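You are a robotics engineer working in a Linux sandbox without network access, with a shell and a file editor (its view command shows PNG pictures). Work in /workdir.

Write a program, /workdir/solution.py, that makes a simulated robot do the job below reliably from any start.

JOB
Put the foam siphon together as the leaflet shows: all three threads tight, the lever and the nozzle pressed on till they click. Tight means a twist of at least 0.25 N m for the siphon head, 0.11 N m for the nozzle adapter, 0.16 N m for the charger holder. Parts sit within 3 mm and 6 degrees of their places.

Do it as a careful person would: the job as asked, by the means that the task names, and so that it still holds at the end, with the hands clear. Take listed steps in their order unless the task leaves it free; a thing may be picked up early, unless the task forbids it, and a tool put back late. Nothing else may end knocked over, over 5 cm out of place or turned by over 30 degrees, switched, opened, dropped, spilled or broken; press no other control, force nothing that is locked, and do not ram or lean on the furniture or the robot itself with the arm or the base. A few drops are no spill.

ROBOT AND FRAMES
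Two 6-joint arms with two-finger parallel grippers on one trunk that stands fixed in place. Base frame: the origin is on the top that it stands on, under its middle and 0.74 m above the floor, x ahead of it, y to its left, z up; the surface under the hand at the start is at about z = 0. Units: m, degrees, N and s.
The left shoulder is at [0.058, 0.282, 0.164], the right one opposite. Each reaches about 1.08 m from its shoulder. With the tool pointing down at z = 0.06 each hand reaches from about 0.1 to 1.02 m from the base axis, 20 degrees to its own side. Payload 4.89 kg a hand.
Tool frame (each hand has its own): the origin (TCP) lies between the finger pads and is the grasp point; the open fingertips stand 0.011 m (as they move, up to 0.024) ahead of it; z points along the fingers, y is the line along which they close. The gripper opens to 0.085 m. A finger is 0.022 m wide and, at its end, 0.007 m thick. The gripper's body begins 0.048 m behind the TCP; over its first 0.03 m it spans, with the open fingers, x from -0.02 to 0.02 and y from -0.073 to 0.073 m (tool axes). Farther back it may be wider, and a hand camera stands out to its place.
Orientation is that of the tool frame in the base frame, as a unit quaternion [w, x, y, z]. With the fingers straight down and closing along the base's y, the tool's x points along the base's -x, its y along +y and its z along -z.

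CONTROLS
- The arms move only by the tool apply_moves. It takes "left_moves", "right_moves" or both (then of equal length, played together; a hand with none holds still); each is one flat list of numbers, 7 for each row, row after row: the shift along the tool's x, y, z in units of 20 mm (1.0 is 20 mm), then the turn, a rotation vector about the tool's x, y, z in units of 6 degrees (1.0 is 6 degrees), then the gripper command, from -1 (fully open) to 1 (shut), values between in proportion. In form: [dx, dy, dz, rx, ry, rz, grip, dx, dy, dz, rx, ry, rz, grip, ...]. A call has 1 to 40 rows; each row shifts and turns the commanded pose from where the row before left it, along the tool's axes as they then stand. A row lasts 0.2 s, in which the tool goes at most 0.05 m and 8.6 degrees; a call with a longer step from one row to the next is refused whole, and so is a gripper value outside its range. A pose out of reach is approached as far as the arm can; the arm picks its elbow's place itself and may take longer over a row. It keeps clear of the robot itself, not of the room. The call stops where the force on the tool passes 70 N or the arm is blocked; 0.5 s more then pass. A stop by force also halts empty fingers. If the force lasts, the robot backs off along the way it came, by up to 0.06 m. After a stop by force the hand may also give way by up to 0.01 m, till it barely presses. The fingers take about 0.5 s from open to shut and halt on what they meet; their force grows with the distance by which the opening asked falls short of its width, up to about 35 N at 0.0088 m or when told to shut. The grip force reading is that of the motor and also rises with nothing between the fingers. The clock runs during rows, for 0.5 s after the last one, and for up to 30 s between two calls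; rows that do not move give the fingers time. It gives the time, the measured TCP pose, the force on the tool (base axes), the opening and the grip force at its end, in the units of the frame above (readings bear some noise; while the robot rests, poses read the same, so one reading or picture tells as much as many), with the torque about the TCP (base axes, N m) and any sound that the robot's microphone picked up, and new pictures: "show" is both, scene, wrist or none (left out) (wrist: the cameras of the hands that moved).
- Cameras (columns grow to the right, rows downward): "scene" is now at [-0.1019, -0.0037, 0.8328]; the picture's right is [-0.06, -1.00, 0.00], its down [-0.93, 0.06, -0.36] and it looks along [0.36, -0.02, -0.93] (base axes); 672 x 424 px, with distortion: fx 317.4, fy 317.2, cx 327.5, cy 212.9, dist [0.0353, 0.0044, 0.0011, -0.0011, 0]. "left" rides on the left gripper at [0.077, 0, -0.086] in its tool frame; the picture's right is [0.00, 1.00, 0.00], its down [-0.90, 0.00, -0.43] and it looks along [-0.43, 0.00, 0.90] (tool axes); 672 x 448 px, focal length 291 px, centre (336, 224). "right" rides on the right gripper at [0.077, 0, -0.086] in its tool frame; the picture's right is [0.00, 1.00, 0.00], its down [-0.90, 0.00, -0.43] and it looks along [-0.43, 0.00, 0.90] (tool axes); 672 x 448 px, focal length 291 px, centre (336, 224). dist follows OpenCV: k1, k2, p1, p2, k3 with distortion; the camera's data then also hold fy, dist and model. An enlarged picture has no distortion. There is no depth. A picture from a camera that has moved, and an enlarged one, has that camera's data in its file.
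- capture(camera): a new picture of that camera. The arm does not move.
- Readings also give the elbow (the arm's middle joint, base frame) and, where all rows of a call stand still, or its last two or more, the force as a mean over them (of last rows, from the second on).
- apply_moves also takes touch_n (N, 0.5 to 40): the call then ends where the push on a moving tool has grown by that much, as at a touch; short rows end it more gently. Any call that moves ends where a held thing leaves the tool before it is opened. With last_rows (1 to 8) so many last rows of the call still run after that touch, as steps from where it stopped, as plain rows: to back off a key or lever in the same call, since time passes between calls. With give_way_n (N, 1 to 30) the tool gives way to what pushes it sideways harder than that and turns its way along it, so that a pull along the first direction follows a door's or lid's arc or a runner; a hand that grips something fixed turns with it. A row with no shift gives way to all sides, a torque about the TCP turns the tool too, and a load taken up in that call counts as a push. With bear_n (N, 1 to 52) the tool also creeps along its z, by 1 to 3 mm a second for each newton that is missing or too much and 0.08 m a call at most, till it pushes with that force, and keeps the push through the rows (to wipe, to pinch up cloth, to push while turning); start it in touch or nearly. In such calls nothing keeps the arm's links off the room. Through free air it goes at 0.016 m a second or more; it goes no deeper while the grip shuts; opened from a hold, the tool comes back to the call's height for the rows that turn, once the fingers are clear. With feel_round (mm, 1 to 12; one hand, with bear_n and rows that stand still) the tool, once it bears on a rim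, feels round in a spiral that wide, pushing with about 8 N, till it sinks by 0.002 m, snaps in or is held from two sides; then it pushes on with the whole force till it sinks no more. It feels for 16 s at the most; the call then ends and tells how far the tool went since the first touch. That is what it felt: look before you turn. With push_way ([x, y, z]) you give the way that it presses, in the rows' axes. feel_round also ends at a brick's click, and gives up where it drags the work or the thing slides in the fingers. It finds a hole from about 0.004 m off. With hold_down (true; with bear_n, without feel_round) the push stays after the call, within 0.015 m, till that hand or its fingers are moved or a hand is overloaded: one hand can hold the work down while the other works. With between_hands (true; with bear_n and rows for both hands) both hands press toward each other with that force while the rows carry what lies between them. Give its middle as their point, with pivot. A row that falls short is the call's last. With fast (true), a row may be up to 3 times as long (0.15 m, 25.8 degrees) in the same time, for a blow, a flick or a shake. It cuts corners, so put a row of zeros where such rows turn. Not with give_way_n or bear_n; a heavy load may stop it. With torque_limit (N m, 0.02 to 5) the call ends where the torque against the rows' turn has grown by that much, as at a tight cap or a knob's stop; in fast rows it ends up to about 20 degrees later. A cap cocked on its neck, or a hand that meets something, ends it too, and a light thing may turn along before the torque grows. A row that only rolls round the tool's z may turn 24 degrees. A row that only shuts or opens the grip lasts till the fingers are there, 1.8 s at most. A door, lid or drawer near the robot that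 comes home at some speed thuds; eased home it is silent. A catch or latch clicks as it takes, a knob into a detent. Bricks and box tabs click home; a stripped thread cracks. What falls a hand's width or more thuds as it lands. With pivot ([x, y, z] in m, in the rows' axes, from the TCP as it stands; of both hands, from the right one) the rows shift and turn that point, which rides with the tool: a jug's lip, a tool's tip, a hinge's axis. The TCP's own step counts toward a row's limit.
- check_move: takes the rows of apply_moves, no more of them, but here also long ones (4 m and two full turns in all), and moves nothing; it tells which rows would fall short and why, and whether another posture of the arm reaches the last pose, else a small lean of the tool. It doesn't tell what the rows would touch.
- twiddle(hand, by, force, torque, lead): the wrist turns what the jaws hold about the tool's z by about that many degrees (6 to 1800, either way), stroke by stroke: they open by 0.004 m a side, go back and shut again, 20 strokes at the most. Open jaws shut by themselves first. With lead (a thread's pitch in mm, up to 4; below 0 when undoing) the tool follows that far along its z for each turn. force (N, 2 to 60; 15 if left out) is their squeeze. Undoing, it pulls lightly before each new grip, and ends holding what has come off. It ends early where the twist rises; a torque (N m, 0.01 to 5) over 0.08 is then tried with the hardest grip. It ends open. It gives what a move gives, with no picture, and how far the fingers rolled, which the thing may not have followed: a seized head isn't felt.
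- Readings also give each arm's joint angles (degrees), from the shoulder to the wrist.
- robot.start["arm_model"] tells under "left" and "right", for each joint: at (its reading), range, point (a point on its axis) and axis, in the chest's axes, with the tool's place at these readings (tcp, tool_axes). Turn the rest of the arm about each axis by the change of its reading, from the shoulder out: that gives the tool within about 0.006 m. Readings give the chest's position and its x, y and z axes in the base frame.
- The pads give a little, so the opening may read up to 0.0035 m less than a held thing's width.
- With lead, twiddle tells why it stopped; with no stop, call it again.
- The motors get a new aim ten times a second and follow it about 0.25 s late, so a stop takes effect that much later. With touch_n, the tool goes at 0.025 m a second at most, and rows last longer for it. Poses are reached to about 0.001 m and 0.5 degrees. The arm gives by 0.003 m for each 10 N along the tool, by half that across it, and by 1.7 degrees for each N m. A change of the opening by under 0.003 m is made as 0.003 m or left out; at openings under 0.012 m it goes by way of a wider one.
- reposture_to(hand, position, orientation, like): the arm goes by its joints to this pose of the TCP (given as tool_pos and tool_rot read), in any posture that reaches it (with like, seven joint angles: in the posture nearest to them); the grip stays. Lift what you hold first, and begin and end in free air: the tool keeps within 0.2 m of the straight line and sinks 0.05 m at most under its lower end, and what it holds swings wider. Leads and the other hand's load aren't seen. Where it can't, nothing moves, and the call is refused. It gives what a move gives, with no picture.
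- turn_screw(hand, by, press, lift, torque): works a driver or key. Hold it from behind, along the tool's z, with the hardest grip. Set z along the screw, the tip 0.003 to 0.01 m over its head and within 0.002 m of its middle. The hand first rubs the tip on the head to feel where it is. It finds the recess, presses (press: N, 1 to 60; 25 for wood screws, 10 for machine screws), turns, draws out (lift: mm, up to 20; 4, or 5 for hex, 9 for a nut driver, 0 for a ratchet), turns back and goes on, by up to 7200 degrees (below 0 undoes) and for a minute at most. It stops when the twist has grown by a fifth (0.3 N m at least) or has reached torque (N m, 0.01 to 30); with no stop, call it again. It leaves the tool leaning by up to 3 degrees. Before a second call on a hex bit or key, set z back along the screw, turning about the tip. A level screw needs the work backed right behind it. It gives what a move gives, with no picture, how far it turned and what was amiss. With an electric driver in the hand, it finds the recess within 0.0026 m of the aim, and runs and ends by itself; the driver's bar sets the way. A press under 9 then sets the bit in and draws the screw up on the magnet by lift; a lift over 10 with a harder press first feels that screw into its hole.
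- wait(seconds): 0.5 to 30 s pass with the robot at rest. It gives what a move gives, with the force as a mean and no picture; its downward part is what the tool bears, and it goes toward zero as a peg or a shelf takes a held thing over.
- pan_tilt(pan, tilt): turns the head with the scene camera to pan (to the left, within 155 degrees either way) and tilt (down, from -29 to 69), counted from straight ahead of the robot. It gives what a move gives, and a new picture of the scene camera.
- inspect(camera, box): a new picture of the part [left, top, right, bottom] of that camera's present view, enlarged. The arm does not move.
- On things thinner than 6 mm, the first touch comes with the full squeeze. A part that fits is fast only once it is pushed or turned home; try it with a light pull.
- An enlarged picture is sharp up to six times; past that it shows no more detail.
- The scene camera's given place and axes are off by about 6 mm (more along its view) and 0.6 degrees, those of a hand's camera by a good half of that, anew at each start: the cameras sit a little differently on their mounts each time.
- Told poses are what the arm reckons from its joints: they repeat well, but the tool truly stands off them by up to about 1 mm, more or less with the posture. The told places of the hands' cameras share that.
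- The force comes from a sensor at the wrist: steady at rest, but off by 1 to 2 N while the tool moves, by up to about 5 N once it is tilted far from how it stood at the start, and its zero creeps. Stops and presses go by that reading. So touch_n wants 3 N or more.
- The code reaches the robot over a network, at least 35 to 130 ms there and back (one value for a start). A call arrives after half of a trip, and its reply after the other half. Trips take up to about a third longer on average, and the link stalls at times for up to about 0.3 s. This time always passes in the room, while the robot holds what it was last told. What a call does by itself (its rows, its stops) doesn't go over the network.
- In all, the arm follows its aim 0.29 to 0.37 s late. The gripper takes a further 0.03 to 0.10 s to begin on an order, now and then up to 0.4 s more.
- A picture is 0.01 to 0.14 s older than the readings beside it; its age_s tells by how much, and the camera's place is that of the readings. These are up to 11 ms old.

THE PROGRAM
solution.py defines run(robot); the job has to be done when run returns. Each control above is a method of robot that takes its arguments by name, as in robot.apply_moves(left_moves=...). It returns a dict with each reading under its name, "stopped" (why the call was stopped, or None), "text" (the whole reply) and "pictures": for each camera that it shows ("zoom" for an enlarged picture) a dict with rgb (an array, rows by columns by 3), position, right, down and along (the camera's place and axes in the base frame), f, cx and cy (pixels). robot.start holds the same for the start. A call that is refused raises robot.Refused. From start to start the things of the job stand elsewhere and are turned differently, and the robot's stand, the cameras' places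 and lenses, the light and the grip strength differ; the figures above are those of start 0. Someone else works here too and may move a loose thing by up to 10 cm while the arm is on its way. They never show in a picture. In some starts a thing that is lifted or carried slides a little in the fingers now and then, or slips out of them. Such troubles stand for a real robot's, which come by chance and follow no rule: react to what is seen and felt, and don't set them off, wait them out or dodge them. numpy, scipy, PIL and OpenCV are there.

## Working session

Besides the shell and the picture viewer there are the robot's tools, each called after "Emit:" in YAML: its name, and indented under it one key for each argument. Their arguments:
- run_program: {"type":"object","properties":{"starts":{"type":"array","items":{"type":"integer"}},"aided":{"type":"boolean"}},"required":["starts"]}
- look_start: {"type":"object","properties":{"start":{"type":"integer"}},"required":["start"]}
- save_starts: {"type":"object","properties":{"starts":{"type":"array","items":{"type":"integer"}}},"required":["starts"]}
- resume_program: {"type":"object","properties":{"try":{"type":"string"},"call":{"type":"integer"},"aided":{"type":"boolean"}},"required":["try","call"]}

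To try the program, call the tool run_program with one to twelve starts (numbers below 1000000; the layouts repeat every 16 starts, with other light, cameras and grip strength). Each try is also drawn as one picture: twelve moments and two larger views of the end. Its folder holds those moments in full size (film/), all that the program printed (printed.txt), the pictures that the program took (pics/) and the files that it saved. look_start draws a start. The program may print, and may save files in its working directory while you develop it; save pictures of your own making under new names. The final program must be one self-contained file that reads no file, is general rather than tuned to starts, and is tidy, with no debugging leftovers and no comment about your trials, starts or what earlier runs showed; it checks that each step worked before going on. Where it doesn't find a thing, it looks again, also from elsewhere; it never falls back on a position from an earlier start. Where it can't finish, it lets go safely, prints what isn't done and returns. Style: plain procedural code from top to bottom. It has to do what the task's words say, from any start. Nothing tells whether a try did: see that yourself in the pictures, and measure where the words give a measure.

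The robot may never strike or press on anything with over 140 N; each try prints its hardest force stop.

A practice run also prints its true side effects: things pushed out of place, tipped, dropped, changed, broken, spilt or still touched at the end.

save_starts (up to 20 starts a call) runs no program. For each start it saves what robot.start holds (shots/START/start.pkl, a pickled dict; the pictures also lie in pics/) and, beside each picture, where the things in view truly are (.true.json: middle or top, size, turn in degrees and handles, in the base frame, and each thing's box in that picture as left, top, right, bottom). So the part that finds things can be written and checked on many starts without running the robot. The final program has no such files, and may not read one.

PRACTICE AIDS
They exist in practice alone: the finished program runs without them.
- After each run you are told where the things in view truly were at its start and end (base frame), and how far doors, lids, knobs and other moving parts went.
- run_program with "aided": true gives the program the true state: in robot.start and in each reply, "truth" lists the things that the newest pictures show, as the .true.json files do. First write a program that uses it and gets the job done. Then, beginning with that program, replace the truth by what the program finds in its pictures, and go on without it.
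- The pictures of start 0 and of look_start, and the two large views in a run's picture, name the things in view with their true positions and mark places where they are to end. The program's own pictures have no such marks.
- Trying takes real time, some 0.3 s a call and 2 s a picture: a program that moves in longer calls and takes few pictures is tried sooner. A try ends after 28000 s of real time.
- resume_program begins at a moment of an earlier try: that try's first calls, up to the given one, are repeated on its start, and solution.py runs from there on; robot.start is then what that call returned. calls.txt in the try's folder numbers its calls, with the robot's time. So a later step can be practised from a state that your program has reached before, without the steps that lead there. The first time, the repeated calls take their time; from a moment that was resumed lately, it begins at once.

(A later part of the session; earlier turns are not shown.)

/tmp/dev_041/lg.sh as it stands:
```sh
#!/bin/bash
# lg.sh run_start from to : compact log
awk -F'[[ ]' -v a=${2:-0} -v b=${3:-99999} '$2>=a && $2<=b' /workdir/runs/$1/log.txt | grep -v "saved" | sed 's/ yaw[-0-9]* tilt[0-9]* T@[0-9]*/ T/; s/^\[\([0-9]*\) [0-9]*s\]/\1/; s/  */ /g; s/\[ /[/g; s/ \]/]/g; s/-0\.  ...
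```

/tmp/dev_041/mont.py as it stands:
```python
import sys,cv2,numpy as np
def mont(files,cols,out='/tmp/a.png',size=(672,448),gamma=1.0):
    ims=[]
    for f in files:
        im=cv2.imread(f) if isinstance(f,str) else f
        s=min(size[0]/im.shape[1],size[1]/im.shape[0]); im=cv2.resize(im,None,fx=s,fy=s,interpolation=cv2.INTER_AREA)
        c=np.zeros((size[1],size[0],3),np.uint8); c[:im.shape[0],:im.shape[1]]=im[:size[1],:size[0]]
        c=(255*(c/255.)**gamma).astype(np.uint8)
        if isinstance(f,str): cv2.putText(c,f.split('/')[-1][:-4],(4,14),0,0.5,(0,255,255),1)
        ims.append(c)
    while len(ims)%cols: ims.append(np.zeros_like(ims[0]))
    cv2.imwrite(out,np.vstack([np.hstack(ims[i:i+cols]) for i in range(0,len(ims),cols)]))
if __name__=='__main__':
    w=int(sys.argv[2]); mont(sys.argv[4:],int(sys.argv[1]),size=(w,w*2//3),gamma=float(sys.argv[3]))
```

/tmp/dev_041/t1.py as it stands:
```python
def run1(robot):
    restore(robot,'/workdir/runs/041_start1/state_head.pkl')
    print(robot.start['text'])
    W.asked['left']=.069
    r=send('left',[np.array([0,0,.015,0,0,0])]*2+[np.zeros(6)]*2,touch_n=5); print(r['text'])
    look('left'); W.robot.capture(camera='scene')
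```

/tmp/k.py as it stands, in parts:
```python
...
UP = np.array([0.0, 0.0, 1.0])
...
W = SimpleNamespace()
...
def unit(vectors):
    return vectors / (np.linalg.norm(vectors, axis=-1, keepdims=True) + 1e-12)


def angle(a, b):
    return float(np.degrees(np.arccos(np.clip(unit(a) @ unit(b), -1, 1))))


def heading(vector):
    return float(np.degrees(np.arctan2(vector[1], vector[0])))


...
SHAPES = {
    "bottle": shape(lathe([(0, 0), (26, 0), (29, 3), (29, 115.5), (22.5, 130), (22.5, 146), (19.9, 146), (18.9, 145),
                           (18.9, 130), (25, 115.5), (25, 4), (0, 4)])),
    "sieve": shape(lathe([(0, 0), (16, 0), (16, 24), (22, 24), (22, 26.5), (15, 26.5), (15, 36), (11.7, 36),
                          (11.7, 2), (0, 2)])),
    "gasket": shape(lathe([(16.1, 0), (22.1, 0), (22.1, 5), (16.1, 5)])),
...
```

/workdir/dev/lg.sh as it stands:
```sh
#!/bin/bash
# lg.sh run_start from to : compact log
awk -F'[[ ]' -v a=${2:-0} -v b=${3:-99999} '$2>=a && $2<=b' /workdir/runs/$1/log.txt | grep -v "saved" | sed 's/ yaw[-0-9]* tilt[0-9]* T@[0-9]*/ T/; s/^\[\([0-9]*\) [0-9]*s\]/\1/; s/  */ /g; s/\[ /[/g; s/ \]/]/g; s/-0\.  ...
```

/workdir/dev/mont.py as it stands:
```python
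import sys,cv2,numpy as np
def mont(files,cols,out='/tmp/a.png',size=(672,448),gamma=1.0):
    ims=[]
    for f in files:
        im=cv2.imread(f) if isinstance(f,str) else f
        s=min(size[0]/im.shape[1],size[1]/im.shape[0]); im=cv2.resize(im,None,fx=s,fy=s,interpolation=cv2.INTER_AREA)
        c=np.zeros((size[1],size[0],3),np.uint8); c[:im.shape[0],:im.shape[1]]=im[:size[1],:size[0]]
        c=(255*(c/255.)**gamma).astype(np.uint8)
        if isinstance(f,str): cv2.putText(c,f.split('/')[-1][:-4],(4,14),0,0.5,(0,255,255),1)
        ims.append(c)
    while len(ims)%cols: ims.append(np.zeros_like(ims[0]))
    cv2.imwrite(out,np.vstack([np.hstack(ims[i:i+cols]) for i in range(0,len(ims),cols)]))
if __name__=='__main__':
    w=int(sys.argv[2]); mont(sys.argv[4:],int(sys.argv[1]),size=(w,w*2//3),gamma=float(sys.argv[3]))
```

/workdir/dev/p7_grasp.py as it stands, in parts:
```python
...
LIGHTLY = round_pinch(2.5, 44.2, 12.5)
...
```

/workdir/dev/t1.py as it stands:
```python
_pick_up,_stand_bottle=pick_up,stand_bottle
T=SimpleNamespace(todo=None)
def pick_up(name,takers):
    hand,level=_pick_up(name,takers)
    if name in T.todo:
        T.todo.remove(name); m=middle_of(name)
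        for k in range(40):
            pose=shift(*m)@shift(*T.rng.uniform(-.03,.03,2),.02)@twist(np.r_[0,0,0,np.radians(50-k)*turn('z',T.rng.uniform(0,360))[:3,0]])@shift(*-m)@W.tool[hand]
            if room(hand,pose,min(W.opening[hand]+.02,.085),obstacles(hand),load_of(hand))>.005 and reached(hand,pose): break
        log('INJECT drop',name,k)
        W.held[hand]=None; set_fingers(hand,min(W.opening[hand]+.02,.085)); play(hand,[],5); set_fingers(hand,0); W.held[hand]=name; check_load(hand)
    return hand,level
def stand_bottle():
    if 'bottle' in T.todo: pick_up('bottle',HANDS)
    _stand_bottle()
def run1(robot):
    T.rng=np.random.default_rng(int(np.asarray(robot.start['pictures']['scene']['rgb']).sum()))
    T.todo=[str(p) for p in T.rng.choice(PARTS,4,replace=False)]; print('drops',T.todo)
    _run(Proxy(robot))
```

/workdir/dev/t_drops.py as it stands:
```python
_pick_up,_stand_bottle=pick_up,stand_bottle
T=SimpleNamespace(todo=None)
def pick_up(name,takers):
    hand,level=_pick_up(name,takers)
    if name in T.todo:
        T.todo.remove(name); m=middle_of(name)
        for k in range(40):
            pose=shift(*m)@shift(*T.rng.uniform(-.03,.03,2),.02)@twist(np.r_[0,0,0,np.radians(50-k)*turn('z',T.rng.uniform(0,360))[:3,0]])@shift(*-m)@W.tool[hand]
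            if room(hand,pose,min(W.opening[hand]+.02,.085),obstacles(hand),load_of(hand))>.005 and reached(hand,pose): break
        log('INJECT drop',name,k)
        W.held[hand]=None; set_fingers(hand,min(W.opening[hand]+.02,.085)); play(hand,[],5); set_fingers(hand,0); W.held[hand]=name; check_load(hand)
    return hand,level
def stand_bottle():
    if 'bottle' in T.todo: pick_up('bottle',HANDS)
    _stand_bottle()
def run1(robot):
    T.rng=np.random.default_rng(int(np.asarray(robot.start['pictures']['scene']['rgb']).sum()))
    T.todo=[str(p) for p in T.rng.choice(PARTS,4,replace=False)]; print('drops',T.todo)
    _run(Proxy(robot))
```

Emit:
run_program:
  starts: [48,49,50,51,52,53,54,55,56,57,58,59]
  aided: true

```text
start 48: the program ran to its end; ended at 2692 s after 1181 calls; force stops 0; side effects: none; picture: runs/058_start48/film.png
truly, at the start (base frame, m): siphon bottle middle [0.295, 0.043, 0.073], turned -170.0 degrees; infusion sieve middle [0.38, 0.203, 0.018], turned -84.0 degrees; head gasket middle [0.24, 0.15, 0.023], turned 90.0 degrees; piston valve middle [0.178, 0.19, 0.012], turned 179.0 degrees; gas charger middle [0.144, -0.162, 0.033], turned 38.0 degrees; siphon head middle [0.087, 0.148, 0.028], turned 38.0 degrees; nozzle adapter middle [0.205, -0.216, 0.011], turned 28.0 degrees; siphon lever middle [0.406, 0.116, 0.008], turned -36.0 degrees; charger holder middle [0.161, 0.053, 0.015], turned -117.0 degrees; foam nozzle middle [0.111, -0.018, 0.008], turned 63.0 degrees; siphon leaflet middle [0.587, 0.032, 0.133], turned -90.0 degrees; gun valve middle [0.347, -0.401, 0.029], turned 90.0 degrees; charger rack middle [0.32, -0.138, 0.019], turned -123.0 degrees; gun valve middle [0.302, -0.401, 0.029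], turned 90.0 degrees; gun valve middle [0.347, -0.449, 0.029], turned 90.0 degrees; sieve rack middle [0.28, 0.195, 0.017], turned -90.0 degrees
truly, at the end (base frame, m): siphon bottle middle [0.294, 0.042, 0.073], turned -178.0 degrees; siphon head middle [0.294, 0.042, 0.162], turned -11.0 degrees; nozzle adapter middle [0.279, 0.044, 0.189], turned 150.0 degrees; siphon lever middle [0.284, 0.004, 0.169], turned -11.0 degrees; charger holder middle [0.309, 0.039, 0.21], turned -23.0 degrees; foam nozzle middle [0.279, 0.044, 0.218], turned -150.0 degrees
drops ['gasket', 'holder', 'sieve', 'charger']
calls 1181 real 2785

start 49: the program ran to its end; ended at 2913 s after 921 calls; force stops 2, the hardest at 104 N; side effects: none; picture: runs/058_start49/film.png
truly, at the start (base frame, m): siphon bottle middle [0.324, 0.107, 0.073], turned -35.0 degrees; infusion sieve middle [0.413, 0.099, 0.018], turned -95.0 degrees; head gasket middle [0.248, 0.212, 0.023], turned 98.0 degrees; gas charger middle [0.401, 0.204, 0.033], turned 72.0 degrees; siphon head middle [0.257, 0.423, 0.028], turned -50.0 degrees; nozzle adapter middle [0.055, 0.072, 0.011], turned -172.0 degrees; siphon lever middle [0.196, -0.121, 0.006], turned 122.0 degrees; charger holder middle [0.131, 0.087, 0.015], turned -27.0 degrees; foam nozzle middle [0.401, -0.177, 0.008], turned 123.0 degrees; charger rack middle [0.302, -0.065, 0.019], turned -79.0 degrees; siphon leaflet middle [0.588, 0.215, 0.133], turned -100.0 degrees; sieve rack middle [0.281, 0.263, 0.017], turned -82.0 degrees; gun valve middle [0.347, -0.301, 0.029], turned 90.0 degrees
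truly, at the end (base frame, m): siphon bottle middle [0.323, 0.107, 0.073], turned -35.0 degrees; infusion sieve middle [0.323, 0.106, 0.14], turned -82.0 degrees; head gasket middle [0.323, 0.107, 0.151], turned 67.0 degrees; piston valve middle [0.126, 0.272, 0.012], turned -165.0 degrees; gas charger middle [0.401, 0.204, 0.033], turned 72.0 degrees; siphon head middle [0.334, 0.501, 0.024], turned -33.0 degrees; nozzle adapter middle [0.055, 0.072, 0.011], turned -172.0 degrees; siphon lever middle [0.196, -0.121, 0.006], turned 122.0 degrees; charger holder middle [0.131, 0.087, 0.015], turned -27.0 degrees; foam nozzle middle [0.401, -0.177, 0.008], turned 123.0 degrees
drops ['nozzle', 'lever', 'head', 'charger']
Not done: head, valve, adapter, lever, charger, holder, nozzle
calls 921 real 2377

start 50: the program ran to its end; ended at 2042 s after 952 calls; force stops 0; side effects: none; picture: runs/058_start50/film.png
truly, at the start (base frame, m): siphon bottle middle [0.308, 0.015, 0.073], turned 38.0 degrees; infusion sieve middle [0.088, 0.142, 0.018], turned -42.0 degrees; head gasket middle [0.221, 0.162, 0.023], turned 94.0 degrees; piston valve middle [0.0, 0.128, 0.012], turned 162.0 degrees; gas charger middle [0.154, 0.007, 0.033], turned -37.0 degrees; siphon head middle [-0.005, 0.213, 0.028], turned 9.0 degrees; nozzle adapter middle [0.088, -0.035, 0.011], turned -100.0 degrees; siphon lever middle [0.219, 0.077, 0.008], turned -85.0 degrees; charger holder middle [0.083, -0.107, 0.015], turned -89.0 degrees; foam nozzle middle [0.366, -0.129, 0.008], turned -40.0 degrees; siphon leaflet middle [0.535, 0.144, 0.133], turned -83.0 degrees; soda gun leaflet middle [0.529, -0.64, 0.133], turned -90.0 degrees
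truly, at the end (base frame, m): siphon bottle middle [0.314, 0.015, 0.073], turned 26.0 degrees; gas charger middle [0.326, 0.004, 0.2], turned -14.0 degrees; siphon head middle [0.314, 0.015, 0.162], turned -43.0 degrees; nozzle adapter middle [0.303, 0.025, 0.189], turned 146.0 degrees; siphon lever middle [0.286, -0.012, 0.169], turned -42.0 degrees; charger holder middle [0.325, 0.004, 0.21], turned -15.0 degrees; foam nozzle middle [0.303, 0.025, 0.218], turned -129.0 degrees
drops ['lever', 'gasket', 'adapter', 'valve']
calls 952 real 2406

start 51: the program ran to its end; ended at 2034 s after 832 calls; force stops 0; side effects: none; picture: runs/058_start51/film.png
truly, at the start (base frame, m): siphon bottle middle [0.125, 0.1, 0.073], turned -168.0 degrees; infusion sieve middle [0.13, 0.295, 0.018], turned 37.0 degrees; head gasket middle [0.249, 0.277, 0.023], turned 96.0 degrees; gas charger middle [0.216, 0.182, 0.033], turned 176.0 degrees; siphon head middle [0.399, 0.172, 0.028], turned 87.0 degrees; nozzle adapter middle [0.217, -0.178, 0.011], turned -90.0 degrees; siphon lever middle [0.391, -0.149, 0.008], turned 33.0 degrees; charger holder middle [0.228, 0.095, 0.015], turned -78.0 degrees; foam nozzle middle [0.312, 0.077, 0.008], turned -11.0 degrees; siphon leaflet middle [0.562, 0.093, 0.133], turned -92.0 degrees; charger rack middle [0.302, -0.037, 0.019], turned -89.0 degrees
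truly, at the end (base frame, m): siphon bottle middle [0.18, -0.04, 0.073], turned 33.0 degrees; infusion sieve middle [0.18, -0.041, 0.14], turned 5.0 degrees; head gasket middle [0.18, -0.041, 0.15], turned 55.0 degrees; piston valve middle [0.164, -0.041, 0.18], turned -37.0 degrees; gas charger middle [0.325, 0.114, 0.008], turned 103.0 degrees; siphon head middle [0.18, -0.04, 0.162], turned 4.0 degrees; nozzle adapter middle [0.164, -0.041, 0.189], turned -110.0 degrees; siphon lever middle [0.391, -0.149, 0.008], turned 33.0 degrees; charger holder middle [0.225, 0.065, 0.015], turned -81.0 degrees; foam nozzle middle [0.312, 0.077, 0.008], turned -11.0 degrees
drops ['lever', 'head', 'bottle', 'charger']
Not done: lever, charger, holder, nozzle
calls 832 real 1970

start 52: the program ran to its end; ended at 2307 s after 1043 calls; force stops 0; side effects: none; picture: runs/058_start52/film.png
truly, at the start (base frame, m): siphon bottle middle [0.297, 0.049, 0.073], turned 14.0 degrees; infusion sieve middle [0.158, -0.071, 0.018], turned -141.0 degrees; head gasket middle [0.23, 0.144, 0.023], turned 88.0 degrees; piston valve middle [0.323, -0.015, 0.012], turned -67.0 degrees; gas charger middle [0.079, -0.245, 0.033], turned -94.0 degrees; siphon head middle [0.142, 0.286, 0.028], turned -141.0 degrees; nozzle adapter middle [0.198, -0.257, 0.011], turned 59.0 degrees; siphon lever middle [0.345, -0.067, 0.016], turned -121.0 degrees; charger holder middle [0.403, -0.168, 0.023], turned -134.0 degrees; foam nozzle middle [0.177, 0.056, 0.008], turned 108.0 degrees; siphon leaflet middle [0.571, 0.148, 0.133], turned -99.0 degrees; gun valve middle [0.347, -0.401, 0.029], turned 90.0 degrees; gun valve middle [0.347, -0.449, 0.029], turned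 90.0 degrees; gun valve middle [0.302, -0.401, 0.029], turned 90.0 degrees; charger rack middle [0.32, -0.131, 0.019], turned -87.0 degrees; gun valve middle [0.302, -0.449, 0.029], turned 90.0 degrees
truly, at the end (base frame, m): siphon bottle middle [0.241, -0.012, 0.073], turned 79.0 degrees; siphon head middle [0.241, -0.012, 0.162], turned 172.0 degrees; nozzle adapter middle [0.256, -0.014, 0.189], turned 59.0 degrees; siphon lever middle [0.249, 0.026, 0.169], turned 172.0 degrees; charger holder middle [0.226, -0.009, 0.21], turned -53.0 degrees; foam nozzle middle [0.256, -0.014, 0.218], turned -55.0 degrees
drops ['bottle', 'holder', 'nozzle', 'lever']
calls 1043 real 2473

start 53: the program ran to its end; ended at 948 s after 362 calls; force stops 0; side effects: none; picture: runs/058_start53/film.png
truly, at the start (base frame, m): siphon bottle middle [0.384, -0.08, 0.073], turned -28.0 degrees; infusion sieve middle [0.159, 0.126, 0.018], turned 176.0 degrees; head gasket middle [0.267, 0.126, 0.023], turned 74.0 degrees; piston valve middle [0.318, 0.219, 0.02], turned 33.0 degrees; gas charger middle [0.159, -0.116, 0.041], turned 47.0 degrees; siphon head middle [0.025, 0.223, 0.028], turned 179.0 degrees; nozzle adapter middle [0.292, -0.238, 0.011], turned -161.0 degrees; siphon lever middle [0.16, -0.219, 0.008], turned -10.0 degrees; charger holder middle [0.253, -0.058, 0.023], turned 99.0 degrees; foam nozzle middle [0.244, -0.173, 0.014], turned -27.0 degrees; soda gun leaflet middle [0.579, -0.64, 0.133], turned -90.0 degrees; siphon leaflet middle [0.576, 0.057, 0.133], turned -98.0 degrees; gun valve middle [0.347, -0.449, 0.029], turned 90.0 degrees; gun valve middle [0.347, -0.401, 0.029], turned 90.0 degrees; sieve rack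 middle [0.318, 0.158, 0.017], turned -106.0 degrees; gun valve middle [0.302, -0.401, 0.029], turned 90.0 degrees
truly, at the end (base frame, m): siphon bottle middle [0.341, 0.021, 0.032], turned 32.0 degrees; infusion sieve middle [0.159, 0.126, 0.018], turned 176.0 degrees; head gasket middle [0.269, 0.127, 0.022], turned 75.0 degrees; piston valve middle [0.319, 0.221, 0.02], turned 34.0 degrees; gas charger middle [0.159, -0.116, 0.041], turned 47.0 degrees; siphon head middle [0.025, 0.223, 0.028], turned 179.0 degrees; nozzle adapter middle [0.292, -0.238, 0.011], turned -161.0 degrees; siphon lever middle [0.16, -0.219, 0.008], turned -10.0 degrees; charger holder middle [0.253, -0.058, 0.023], turned 99.0 degrees; foam nozzle middle [0.244, -0.173, 0.014], turned -27.0 degrees
drops ['nozzle', 'charger', 'sieve', 'bottle']
Not done: bottle, sieve, gasket, head, valve, adapter, lever, charger, holder, nozzle
calls 362 real 895

start 54: the program ran to its end; ended at 2214 s after 979 calls; force stops 0; side effects: none; picture: runs/058_start54/film.png
truly, at the start (base frame, m): siphon bottle middle [0.223, 0.034, 0.073], turned -14.0 degrees; infusion sieve middle [0.409, 0.263, 0.018], turned 42.0 degrees; head gasket middle [0.24, 0.15, 0.023], turned 90.0 degrees; piston valve middle [0.32, 0.248, 0.02], turned -30.0 degrees; gas charger middle [0.097, -0.008, 0.033], turned 120.0 degrees; siphon head middle [0.24, 0.351, 0.028], turned 34.0 degrees; nozzle adapter middle [0.205, -0.206, 0.019], turned 82.0 degrees; siphon lever middle [0.387, -0.168, 0.008], turned 24.0 degrees; charger holder middle [0.122, 0.137, 0.015], turned 69.0 degrees; foam nozzle middle [0.406, 0.129, 0.008], turned -32.0 degrees; siphon leaflet middle [0.581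, 0.09, 0.133], turned -98.0 degrees; gun valve middle [0.347, -0.401, 0.029], turned 90.0 degrees; sieve rack middle [0.28, 0.195, 0.017], turned -90.0 degrees; charger rack middle [0.267, -0.165, 0.019], turned -82.0 degrees; gun valve middle [0.302, -0.401, 0.029], turned 90.0 degrees; gun valve middle [0.347, -0.449, 0.029], turned 90.0 degrees
truly, at the end (base frame, m): siphon bottle middle [0.222, 0.035, 0.073], turned -14.0 degrees; siphon head middle [0.222, 0.035, 0.162], turned -16.0 degrees; nozzle adapter middle [0.207, 0.039, 0.189], turned 19.0 degrees; siphon lever middle [0.208, -0.002, 0.169], turned -16.0 degrees; charger holder middle [0.237, 0.031, 0.21], turned -31.0 degrees; foam nozzle middle [0.207, 0.039, 0.218], turned -114.0 degrees
drops ['charger', 'holder', 'adapter', 'head']
calls 979 real 2459

start 55: the program ran to its end; ended at 2350 s after 1048 calls; force stops 0; side effects: none; picture: runs/058_start55/film.png
truly, at the start (base frame, m): siphon bottle middle [0.272, 0.055, 0.073], turned 126.0 degrees; infusion sieve middle [0.061, 0.204, 0.018], turned 53.0 degrees; head gasket middle [0.24, 0.15, 0.023], turned 90.0 degrees; piston valve middle [0.121, 0.172, 0.012], turned -22.0 degrees; gas charger middle [0.41, 0.02, 0.033], turned -166.0 degrees; siphon head middle [0.375, 0.116, 0.032], turned -44.0 degrees; nozzle adapter middle [0.164, 0.049, 0.011], turned -135.0 degrees; siphon lever middle [0.397, 0.221, 0.008], turned -85.0 degrees; charger holder middle [0.248, -0.067, 0.023], turned 99.0 degrees; foam nozzle middle [0.322, -0.021, 0.008], turned 7.0 degrees; siphon leaflet middle [0.558, -0.068, 0.133], turned -89.0 degrees; sieve rack middle [0.28, 0.195, 0.017], turned -90.0 degrees
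truly, at the end (base frame, m): siphon bottle middle [0.271, 0.053, 0.073], turned 124.0 degrees; infusion sieve middle [0.271, 0.053, 0.14], turned 25.0 degrees; head gasket middle [0.271, 0.053, 0.15], turned 45.0 degrees; piston valve middle [0.259, 0.045, 0.18], turned 30.0 degrees; gas charger middle [0.284, 0.062, 0.2], turned -106.0 degrees; siphon head middle [0.271, 0.053, 0.162], turned 34.0 degrees; nozzle adapter middle [0.259, 0.045, 0.189], turned -96.0 degrees; siphon lever middle [0.29, 0.019, 0.169], turned 33.0 degrees; charger holder middle [0.284, 0.062, 0.21], turned 48.0 degrees; foam nozzle middle [0.259, 0.045, 0.218], turned -147.0 degrees
drops ['lever', 'valve', 'charger', 'gasket']
calls 1048 real 2549

start 56: the program ran to its end; ended at 3735 s after 1390 calls; force stops 1, the hardest at 79 N; side effects: fs adapter on the floor; picture: runs/058_start56/film.png
truly, at the start (base frame, m): siphon bottle middle [0.307, -0.05, 0.073], turned 176.0 degrees; infusion sieve middle [0.185, -0.062, 0.018], turned -40.0 degrees; head gasket middle [0.281, 0.093, 0.023], turned 79.0 degrees; piston valve middle [0.333, 0.135, 0.02], turned -163.0 degrees; gas charger middle [0.367, -0.404, 0.033], turned 147.0 degrees; siphon head middle [0.135, 0.105, 0.028], turned 146.0 degrees; nozzle adapter middle [0.065, -0.068, 0.011], turned 82.0 degrees; siphon lever middle [0.102, -0.255, 0.008], turned 150.0 degrees; charger holder middle [0.157, -0.273, 0.023], turned 65.0 degrees; foam nozzle middle [0.38, -0.081, 0.008], turned 95.0 degrees; siphon leaflet middle [0.595, -0.078, 0.133], turned -85.0 degrees; sieve rack middle [0.329, 0.129, 0.017], turned -101.0 degrees; soda gun leaflet middle [0.579, -0.74, 0.133], turned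 -90.0 degrees; gun valve middle [0.348, -0.549, 0.029], turned 90.0 degrees; gun valve middle [0.348, -0.501, 0.029], turned 90.0 degrees; charger rack middle [0.214, -0.231, 0.019], turned -67.0 degrees
truly, at the end (base frame, m): siphon bottle middle [0.307, -0.051, 0.073], turned 176.0 degrees; piston valve middle [0.292, -0.049, 0.18], turned -91.0 degrees; gas charger middle [0.367, -0.404, 0.033], turned 147.0 degrees; siphon head middle [0.307, -0.051, 0.162], turned -6.0 degrees; nozzle adapter middle [-0.606, -0.564, -0.729], turned -82.0 degrees; siphon lever middle [0.102, -0.255, 0.008], turned 150.0 degrees; charger holder middle [0.157, -0.273, 0.023], turned 65.0 degrees; foam nozzle middle [0.38, -0.081, 0.008], turned 95.0 degrees
drops ['adapter', 'valve', 'head', 'charger']
Not done: adapter, lever, charger, holder, nozzle
calls 1390 real 2855

start 57: the program ran to its end; ended at 2913 s after 1264 calls; force stops 0; side effects: none; picture: runs/058_start57/film.png
truly, at the start (base frame, m): siphon bottle middle [0.133, 0.097, 0.073], turned -48.0 degrees; infusion sieve middle [0.106, -0.038, 0.018], turned -101.0 degrees; head gasket middle [0.24, 0.05, 0.023], turned 90.0 degrees; piston valve middle [0.274, 0.239, 0.012], turned 147.0 degrees; gas charger middle [0.232, -0.088, 0.033], turned 40.0 degrees; siphon head middle [0.309, -0.059, 0.028], turned -78.0 degrees; nozzle adapter middle [0.142, -0.146, 0.011], turned 62.0 degrees; siphon lever middle [0.415, -0.055, 0.008], turned 38.0 degrees; charger holder middle [0.296, -0.415, 0.015], turned -13.0 degrees; foam nozzle middle [0.178, -0.051, 0.008], turned 24.0 degrees; siphon leaflet middle [0.578, -0.12, 0.133], turned -91.0 degrees; soda gun leaflet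 middle [0.579, -0.74, 0.133], turned -90.0 degrees
truly, at the end (base frame, m): siphon bottle middle [0.399, 0.157, 0.073], turned -76.0 degrees; siphon head middle [0.399, 0.157, 0.162], turned 20.0 degrees; nozzle adapter middle [0.384, 0.152, 0.189], turned 9.0 degrees; siphon lever middle [0.409, 0.119, 0.169], turned 20.0 degrees; charger holder middle [0.413, 0.162, 0.21], turned 77.0 degrees; foam nozzle middle [0.384, 0.152, 0.218], turned 126.0 degrees
drops ['adapter', 'charger', 'nozzle', 'head']
calls 1264 real 2949

start 58: the program ran to its end; ended at 879 s after 346 calls; force stops 0; side effects: none; picture: runs/058_start58/film.png
truly, at the start (base frame, m): siphon bottle middle [0.024, 0.172, 0.073], turned 8.0 degrees; infusion sieve middle [0.128, 0.158, 0.018], turned -9.0 degrees; head gasket middle [0.24, 0.25, 0.023], turned 90.0 degrees; piston valve middle [0.389, 0.448, 0.012], turned 71.0 degrees; gas charger middle [0.396, 0.058, 0.033], turned 27.0 degrees; siphon head middle [0.246, 0.149, 0.028], turned 82.0 degrees; nozzle adapter middle [0.351, 0.05, 0.018], turned 168.0 degrees; siphon lever middle [0.37, 0.129, 0.008], turned 35.0 degrees; charger holder middle [0.11, 0.078, 0.015], turned -83.0 degrees; foam nozzle middle [0.106, 0.217, 0.008], turned -153.0 degrees; siphon leaflet middle [0.56, 0.102, 0.133], turned -90.0 degrees; charger rack middle [0.28, -0.035, 0.019], turned -90.0 degrees; sieve rack middle [0.28, 0.295, 0.017], turned -90.0 degrees
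truly, at the end (base frame, m): siphon bottle middle [0.359, -0.16, 0.073], turned 27.0 degrees; infusion sieve middle [0.301, -0.022, 0.026], turned -14.0 degrees; head gasket middle [0.301, -0.021, 0.042], turned -136.0 degrees; piston valve middle [0.389, 0.448, 0.012], turned 71.0 degrees; gas charger middle [0.396, 0.058, 0.033], turned 27.0 degrees; siphon head middle [0.246, 0.149, 0.028], turned 82.0 degrees; nozzle adapter middle [0.351, 0.051, 0.018], turned 163.0 degrees; siphon lever middle [0.37, 0.129, 0.008], turned 35.0 degrees; charger holder middle [0.11, 0.078, 0.015], turned -83.0 degrees; foam nozzle middle [0.073, 0.223, 0.008], turned 127.0 degrees
drops ['gasket', 'head', 'lever', 'nozzle']
Not done: gasket, head, valve, adapter, lever, charger, holder, nozzle
calls 346 real 778

start 59: the program ran to its end; ended at 1912 s after 701 calls; force stops 0; side effects: none; picture: runs/058_start59/film.png
truly, at the start (base frame, m): siphon bottle middle [0.139, -0.14, 0.073], turned -173.0 degrees; infusion sieve middle [0.094, 0.264, 0.018], turned -172.0 degrees; head gasket middle [0.24, 0.15, 0.023], turned 90.0 degrees; piston valve middle [0.334, 0.076, 0.012], turned -59.0 degrees; gas charger middle [0.443, -0.076, 0.033], turned 178.0 degrees; siphon head middle [0.136, -0.008, 0.028], turned -58.0 degrees; nozzle adapter middle [0.474, -0.195, 0.011], turned 12.0 degrees; siphon lever middle [0.359, -0.026, 0.008], turned 180.0 degrees; charger holder middle [0.269, -0.112, 0.023], turned -12.0 degrees; foam nozzle middle [0.409, 0.137, 0.008], turned -103.0 degrees; soda gun leaflet middle [0.579, -0.64, 0.133], turned -90.0 degrees; siphon leaflet middle [0.583, 0.053, 0.133], turned -88.0 degrees; gun valve middle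 [0.348, -0.449, 0.029], turned 90.0 degrees; gun valve middle [0.348, -0.401, 0.029], turned 90.0 degrees
truly, at the end (base frame, m): siphon bottle middle [0.259, 0.0, 0.073], turned -170.0 degrees; piston valve middle [0.247, -0.01, 0.18], turned -37.0 degrees; gas charger middle [0.443, -0.076, 0.033], turned 178.0 degrees; siphon head middle [0.259, 0.0, 0.162], turned 36.0 degrees; nozzle adapter middle [0.635, -0.236, 0.011], turned -41.0 degrees; siphon lever middle [0.359, -0.026, 0.008], turned 180.0 degrees; charger holder middle [0.269, -0.112, 0.023], turned -12.0 degrees; foam nozzle middle [0.409, 0.137, 0.008], turned -103.0 degrees
drops ['gasket', 'adapter', 'sieve', 'head']
Not done: adapter, lever, charger, holder, nozzle
calls 701 real 1743
```

```bash
cd /workdir
cp dev/t1.py dev/t_drops.py
for s in 49 51 53; do echo "== $s"; grep -E 'TROUBLE|STOP|INJECT|drag|met ' runs/058_start$s/log.txt | sed 's/ [0-9]*s\]/]/; s/TROUBLE //' | cut -c1-120 | head -16; done
```

```text
== 49
[167] INJECT drop head 1
[172] add_part the head has left the fingers
[285] add_part the head is nowhere to be seen
[367] add_part the head is nowhere to be seen
[469] add_part the head is nowhere to be seen
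[563] add_part the head is nowhere to be seen
[659] add_part the head is nowhere to be seen
[751] add_part the head is nowhere to be seen
[844] add_part the head is nowhere to be seen
[914] STOP stopped in row 33 (left hand): the force on the tool passed its limit at 104 N (the readings are from after t
[914] add_part the left arm met something on its way
[919] STOP stopped in row 8 (left hand): the force on the tool passed its limit at 102 N (the readings are from after th
[919] add_part the left arm met something on its way
== 51
[55] INJECT drop bottle 2
[60] stand_bottle the bottle has left the fingers
[118] stand_bottle the bottle has fallen over
[148] stand_bottle the bottle has fallen over
[178] stand_bottle the bottle has fallen over
[215] stand_bottle the bottle has fallen over
[347] add_part the gasket can't be got into a fit grip
[431] INJECT drop head 1
[436] add_part the head has left the fingers
[709] met [-0.9 -0.8 -6.4 -0.2 -0.   0.2] [ 41.4  15.5 133.2 151.6 119.9  84.6] [0.3, 0.6, 1.5] stopped in row 3 (right 
[710] add_part the right hand met something on its way in
[721] met [-0.2  0.  -6.8 -0.2 -0.3 -0. ] [ 41.7  15.6 133.1 151.7 120.2  84.5] [0.6, 0.6, 1.1] stopped in row 3 (right 
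[722] add_part the right hand met something on its way in
[735] met [-0.3 -0.  -7.2 -0.  -0.1 -0.3] [ 41.7  15.6 132.4 150.  119.8 -94.4] [1.0, 0.2, 0.9] stopped in row 3 (right 
[736] add_part the right hand met something on its way in
[749] met [-0.4  0.2 -6.9 -0.1  0.   0.1] [ 41.6  15.6 132.8 150.9 119.9  85. ] [0.4, 0.1, 1.3] stopped in row 3 (right 
== 53
[51] INJECT drop bottle 0
[56] stand_bottle the bottle has left the fingers
[113] stand_bottle the bottle has fallen over
[148] stand_bottle the bottle has fallen over
[178] stand_bottle the bottle has fallen over
[207] stand_bottle the bottle has fallen over
[237] stand_bottle the bottle has fallen over
[267] stand_bottle the bottle has fallen over
[297] stand_bottle the bottle has fallen over
[326] stand_bottle the bottle has fallen over
[360] stand_bottle the bottle has fallen over
```

```bash
cd /workdir; for s in 56 58 59; do echo "== $s"; grep -E 'TROUBLE|STOP|INJECT|drag|met ' runs/058_start$s/log.txt | sed 's/ [0-9]*s\]/]/; s/TROUBLE //' | cut -c1-110 | awk -F']' '{if($2!=p)print; p=$2}' | head -18; done
```

```text
== 56
[169] INJECT drop head 0
[174] add_part the head has left the fingers
[321] INJECT drop valve 2
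[326] add_part the valve has left the fingers
[512] add_part the adapter is nowhere to be seen
[783] STOP stopped in row 5 (left hand): the force on the tool passed its limit at 79 N (the readings are from
[783] add_part the left arm met something on its way
[893] add_part the adapter is nowhere to be seen
== 58
[117] INJECT drop gasket 0
[122] add_part the gasket has left the fingers
[215] add_part the gasket doesn't sit in its seat
[249] met [-0.3  0.  -9.8 -0.2 -0.2  0.2] [ 49.3  20.  107.1 113.8  99.5  -6.8] [-0.9, -1.1, 0.5] stopped in r
[250] add_part the left hand met something on its way in
[262] met [ 0.4 -0.  -2.7  0.2  0.4  0.3] [ 44.1  14.3 117.1 126.5  90.1   9.1] [-0.5, 0.8, 1.8] stopped in ro
[263] add_part the left hand met something on its way in
[274] met [ 0.6 -0.3 -2.8 -0.2  0.4  0.1] [  40.5    6.7  128.4  135.6   89.4 -125.1] [0.5, -0.4, 0.2] stopped
[275] add_part the right hand met something on its way in
[288] met [-0.3  0.9 -3.8  0.1 -0.1 -0.3] [ 44.3  15.2 116.3 128.6  89.6 -40.3] [-1.2, 0.7, 2.6] stopped in ro
[289] add_part the left hand met something on its way in
[304] met [-0.5 -0.1 -3.1  0.1 -0.  -0.1] [ 44.2  13.2 119.7 131.9  90.3  -0.2] [-1.1, 1.5, 0.4] stopped in ro
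[305] add_part the left hand met something on its way in
[318] met [ 0.   1.1 -3.   0.  -0.3 -0.1] [  46.5   16.7  114.2  127.1   89.1 -118.2] [-1.2, 1.6, 1.6] stopped
[319] add_part the left hand met something on its way in
[331] met [ 0.5 -0.2 -3.1  0.  -0.1 -0.1] [ 42.8  10.5 123.6 134.6  89.2  57.3] [0.0, 0.1, 1.6] stopped in row
[332] add_part the right hand met something on its way in
[344] met [ 0.   0.2 -3.9  0.  -0.1  0.1] [ 44.3  12.5 119.7 129.2  89.4  50.2] [-0.4, 1.6, 2.7] stopped in ro
== 59
[81] INJECT drop sieve 1
[86] add_part the sieve has left the fingers
[199] INJECT drop gasket 0
[204] add_part the gasket has left the fingers
[307] INJECT drop head 3
[312] add_part the head has left the fingers
[468] INJECT drop adapter 3
[472] add_part the adapter has left the fingers
[507] add_part no way to take hold of the adapter
[648] drag adapter right 43 0.035 0.0 [-0.015 -0.026  0.   ]
[680] add_part no way to take hold of the adapter
```

```bash
cd /workdir; export W=175; f(){ echo "== $1"; dev/lg.sh 058_start$1 $2 $3 | sed 's/ yaw[-0-9]* tilt0//g'; }; f 49 167 285 | head -14; f 49 905 921 | tail -7; f 56 775 784 | tail -5; f 51 700 722 | head -9; f 58 190 250 | head -24
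```

```text
== 49
167 INJECT drop head 1
171 load head 0.06 0.12 [-11.3 -0.1 2.4 0.1 -0.4 -0.2] [297.3 458.5 99.5] T[334 501 24] yaw-33 tilt136
172 TROUBLE add_part the head has left the fingers
174 start head 1
179 close head 0.19 [297.3 458.5 40.3] T[334 501 24] yaw-33 tilt136
188 close head 0.16 [297.3 458.5 40.3] T[334 501 24] yaw-33 tilt136
204 close head 0.29 [331.3 496.1 35] T[334 501 24] yaw-33 tilt136
208 close head 0.3 [335.4 505.1 28.5] T[334 501 24] yaw-33 tilt136
228 close head 0.16 [-74.4 322.4 34.7] T[334 501 24] yaw-33 tilt136
232 close head 0.23 [-68.3 41 42.7] T[334 501 24] yaw-33 tilt136
236 close head 0.23 [-73.4 -263.8 35] T[334 501 24] yaw-33 tilt136
240 close head 0.26 [-73.5 -333.9 38.2] T[334 501 24] yaw-33 tilt136
265 close head 0.29 [329.6 502.1 28.4] T[334 501 24] yaw-33 tilt136
914 stopped left [0.6242 -0.0065 0.2517] [37.1 33.6 64.9 94.2 123.8 39] stops so far: 1, the hardest at 104 N | stopped in row 33 (left hand): the force on the tool passed its
914 TROUBLE add_part the left arm met something on its way
916 start head 9
919 STOP stopped in row 8 (left hand): the force on the tool passed its limit at 102 N (the readings are from after the stop)
919 stopped left [0.617 -0.0268 0.2516] [38.5 34.4 63.5 94 122.9 37] stops so far: 2, the hardest at 104 N | stopped in row 8 (left hand): the force on the tool passed its lim
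919 TROUBLE add_part the left arm met something on its way
921 end ('head', 'valve', 'adapter', 'lever', 'charger', 'holder', 'nozzle')
== 56
783 MOVED leaflet [0.595, -0.078, 0.133] 782 [0.603, -0.091, 0.133] 0
783 STOP stopped in row 5 (left hand): the force on the tool passed its limit at 79 N (the readings are from after the stop)
783 stopped left [0.602 0.1664 0.2389] [-4.1 7.3 108.8 121.2 49.4 -129.9] stops so far: 1, the hardest at 79 N | stopped in row 5 (left hand): the force on the tool passed its
783 TROUBLE add_part the left arm met something on its way
== 51
704 close lever 0.73 [391.3 -148.5 8] T[391 -149 8] yaw33 tilt90
704 way right 1 30 4
707 hover lever 0.63 [0.3 -0.2 0 0 0 0.8] [391.3 -148.5 8] T[391 -149 8] yaw33 tilt90
709 met [-0.9 -0.8 -6.4 -0.2 0 0.2] [41.4 15.5 133.2 151.6 119.9 84.6] [0.3, 0.6, 1.5] stopped in row 3 (right hand): the force on the tool changed by as much as was asked
710 TROUBLE add_part the right hand met something on its way in
711 start lever 1
716 close lever 0.73 [391.3 -148.3 8] T[391 -149 8] yaw33 tilt90
716 way right 1 30 4
== 58
190 squared 0.0448 0.8
196 squared 0.0452 1.0
201 nudged [0.3 0.1 -19.6 0.2 0.1 0.1] [0.3, 0.1, 0.8]
206 nudged [0 -0.2 -19.6 -0.4 -0.1 0] [-0.2, -0.2, 0.4]
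211 siphon 2 0.55 [-0.1 0 1.1 0.5 -0.1 0] [359.5 -159.8 73] T[359 -160 73]
211 seat gasket [0.32 0.64] [0.5 0 6.4 0.7 -0.8 0] [359.5 -159.8 151] T[360 -160 156] yaw-170 tilt179
213 siphon 2 0.6 [0.1 -0.2 0.9 0 0 0] [359.6 -160 73] T[359 -160 73]
213 seat gasket [0.36 0.77] [0.6 0.1 5.9 0.6 -0.9 0] [359.6 -160 151] T[360 -160 156] yaw-170 tilt179
215 siphon 2 0.51 [-0.2 0.4 1 0.4 0.6 0] [359.4 -159.6 73] T[359 -160 73]
215 seat gasket [0.33 0.62] [0.5 -0.1 5.9 0.9 -0.5 0] [359.4 -159.6 151] T[360 -160 156] yaw-170 tilt179
215 TROUBLE add_part the gasket doesn't sit in its seat
216 start gasket 2
221 close gasket 0.76 [360.3 -159.8 156.9] T[360 -160 156] yaw-170 tilt179
221 way right -1 2 44
224 hover gasket 0.67 [-0.1 0.5 0 0 0 -0.6] [360.3 -159.8 156.9] T[360 -160 156] yaw-170 tilt179
227 light 0.0432 2.9 0.0445
229 light 0.04352 0.8 0.0445
230 MOVED sieve [0.359, -0.16, 0.14] 229 [0.36, -0.162, 0.199] 0
231 load gasket 0.59 0.6 [0.3 0.2 0.4 0.7 0.1 0] [360.7 -161 216.2] T[360 -161 215] yaw-170 tilt179
232 MOVED sieve [0.36, -0.162, 0.199] 231 [0.3, -0.02, 0.065] 1
233 MOVED sieve [0.3, -0.02, 0.065] 232 [0.301, -0.021, 0.026] 0
234 laid gasket [0.3 -0.02 0]
241 close gasket 0.57 [300.2 -19.3 38.4] T[301 -21 42] yaw-138 tilt179
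```

```bash
cd /workdir; export OMP_NUM_THREADS=1
grep -h 'seat gasket' runs/058_start{48,50,55,59}/log.txt | sed 's/.*T@/T@/' ; grep -h 'close head' runs/058_start*/log.txt | sed 's/.*T@[0-9]*//' | awk '{print $NF}' | sort | uniq -c | tr '\n' ' '; echo
cat > /tmp/s.py <<'EOF'
exec(open('/workdir/dev/off.py').read())
from scipy.spatial import ConvexHull
for name,com in (('head',(.001,0,.022)),('lever',(0,-.008,.007)),('valve',(0,0,.012)),('sieve',(0,0,.018))):
    P=SHAPES[name].corners; H=ConvexHull(P); com=np.array(com); found=[]
    rng=np.random.default_rng(0)
    for _ in range(300):
        d=unit(rng.normal(size=3))
        for k in range(600):
            p=P[np.argmax((P-com)@d)]-com; d=unit(d-0.4*(1-k/600)*(p-(p@d)*d)/0.03*.2)
        found.append(d)
    out=[]
    for d in found:
        for o in out:
            if (angle(o[0],d)<12 if name in('head','lever') else abs(angle(o[0],UP)-angle(d,UP))<8): o[1]+=1; break
        else: out.append([d,1])
    print(name,[(round(angle(-d,UP)),round(heading(d)),n) for d,n in sorted(out,key=lambda o:-o[1])[:9]],'rests',[(round(angle(r[2,:3],UP)),round(heading(-r[2,:3]))) for r in SHAPES[name].rests])
for s in (49,56,59):
    n,tr,w=pickle.load(open(f'runs/058_start{s}/state_head.pkl','rb')); p=w['pose']['leaflet']; print(s,p[:2,3],round(heading(p[:3,0])),tr['siphon leaflet']['centre'],tr['siphon leaflet']['yaw'],tr['siphon leaflet'].get('size'))
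EOF
python3 /tmp/s.py; ls runs/058_start49/film | tail -3
```

```text
T@262[295  43 151] yaw-17 tilt180
T@208[308  15 151] yaw-3 tilt180
T@305[270  55 151] yaw48 tilt0
T@292[258   0 151] yaw10 tilt180
     16 tilt0       1 tilt10      72 tilt136       3 tilt89       5 tilt90 
head [(0, 179, 57), (135, 115, 26), (121, -79, 17), (90, 98, 12), (144, -121, 10), (90, 172, 10), (90, -112, 10), (162, -173, 9), (127, -131, 9)] rests [(0, -180), (90, -90), (160, 0)]
lever [(144, -90, 97), (90, 180, 74), (17, 90, 52), (90, 0, 50), (90, 90, 27)] rests [(90, 0), (90, -180), (144, -90), (19, 90)]
valve [(79, -82, 289), (180, 150, 9), (0, 90, 2)] rests [(0, -180), (90, -90), (180, -90)]
sieve [(76, 38, 164), (126, -82, 69), (0, -105, 34), (180, -45, 33)] rests [(0, -180), (76, -90), (180, -90)]
49 [0.589 0.215] -100 [0.588, 0.215, 0.133] -100.0 [0.42, 0.193, 0.265]
56 [ 0.5955 -0.0777] -85 [0.595, -0.078, 0.133] -85.0 [0.42, 0.193, 0.265]
59 [0.5833 0.0521] -88 [0.583, 0.053, 0.133] -88.0 [0.42, 0.193, 0.265]
09_1880s.png
10_2452s.png
11_2913s.png
```

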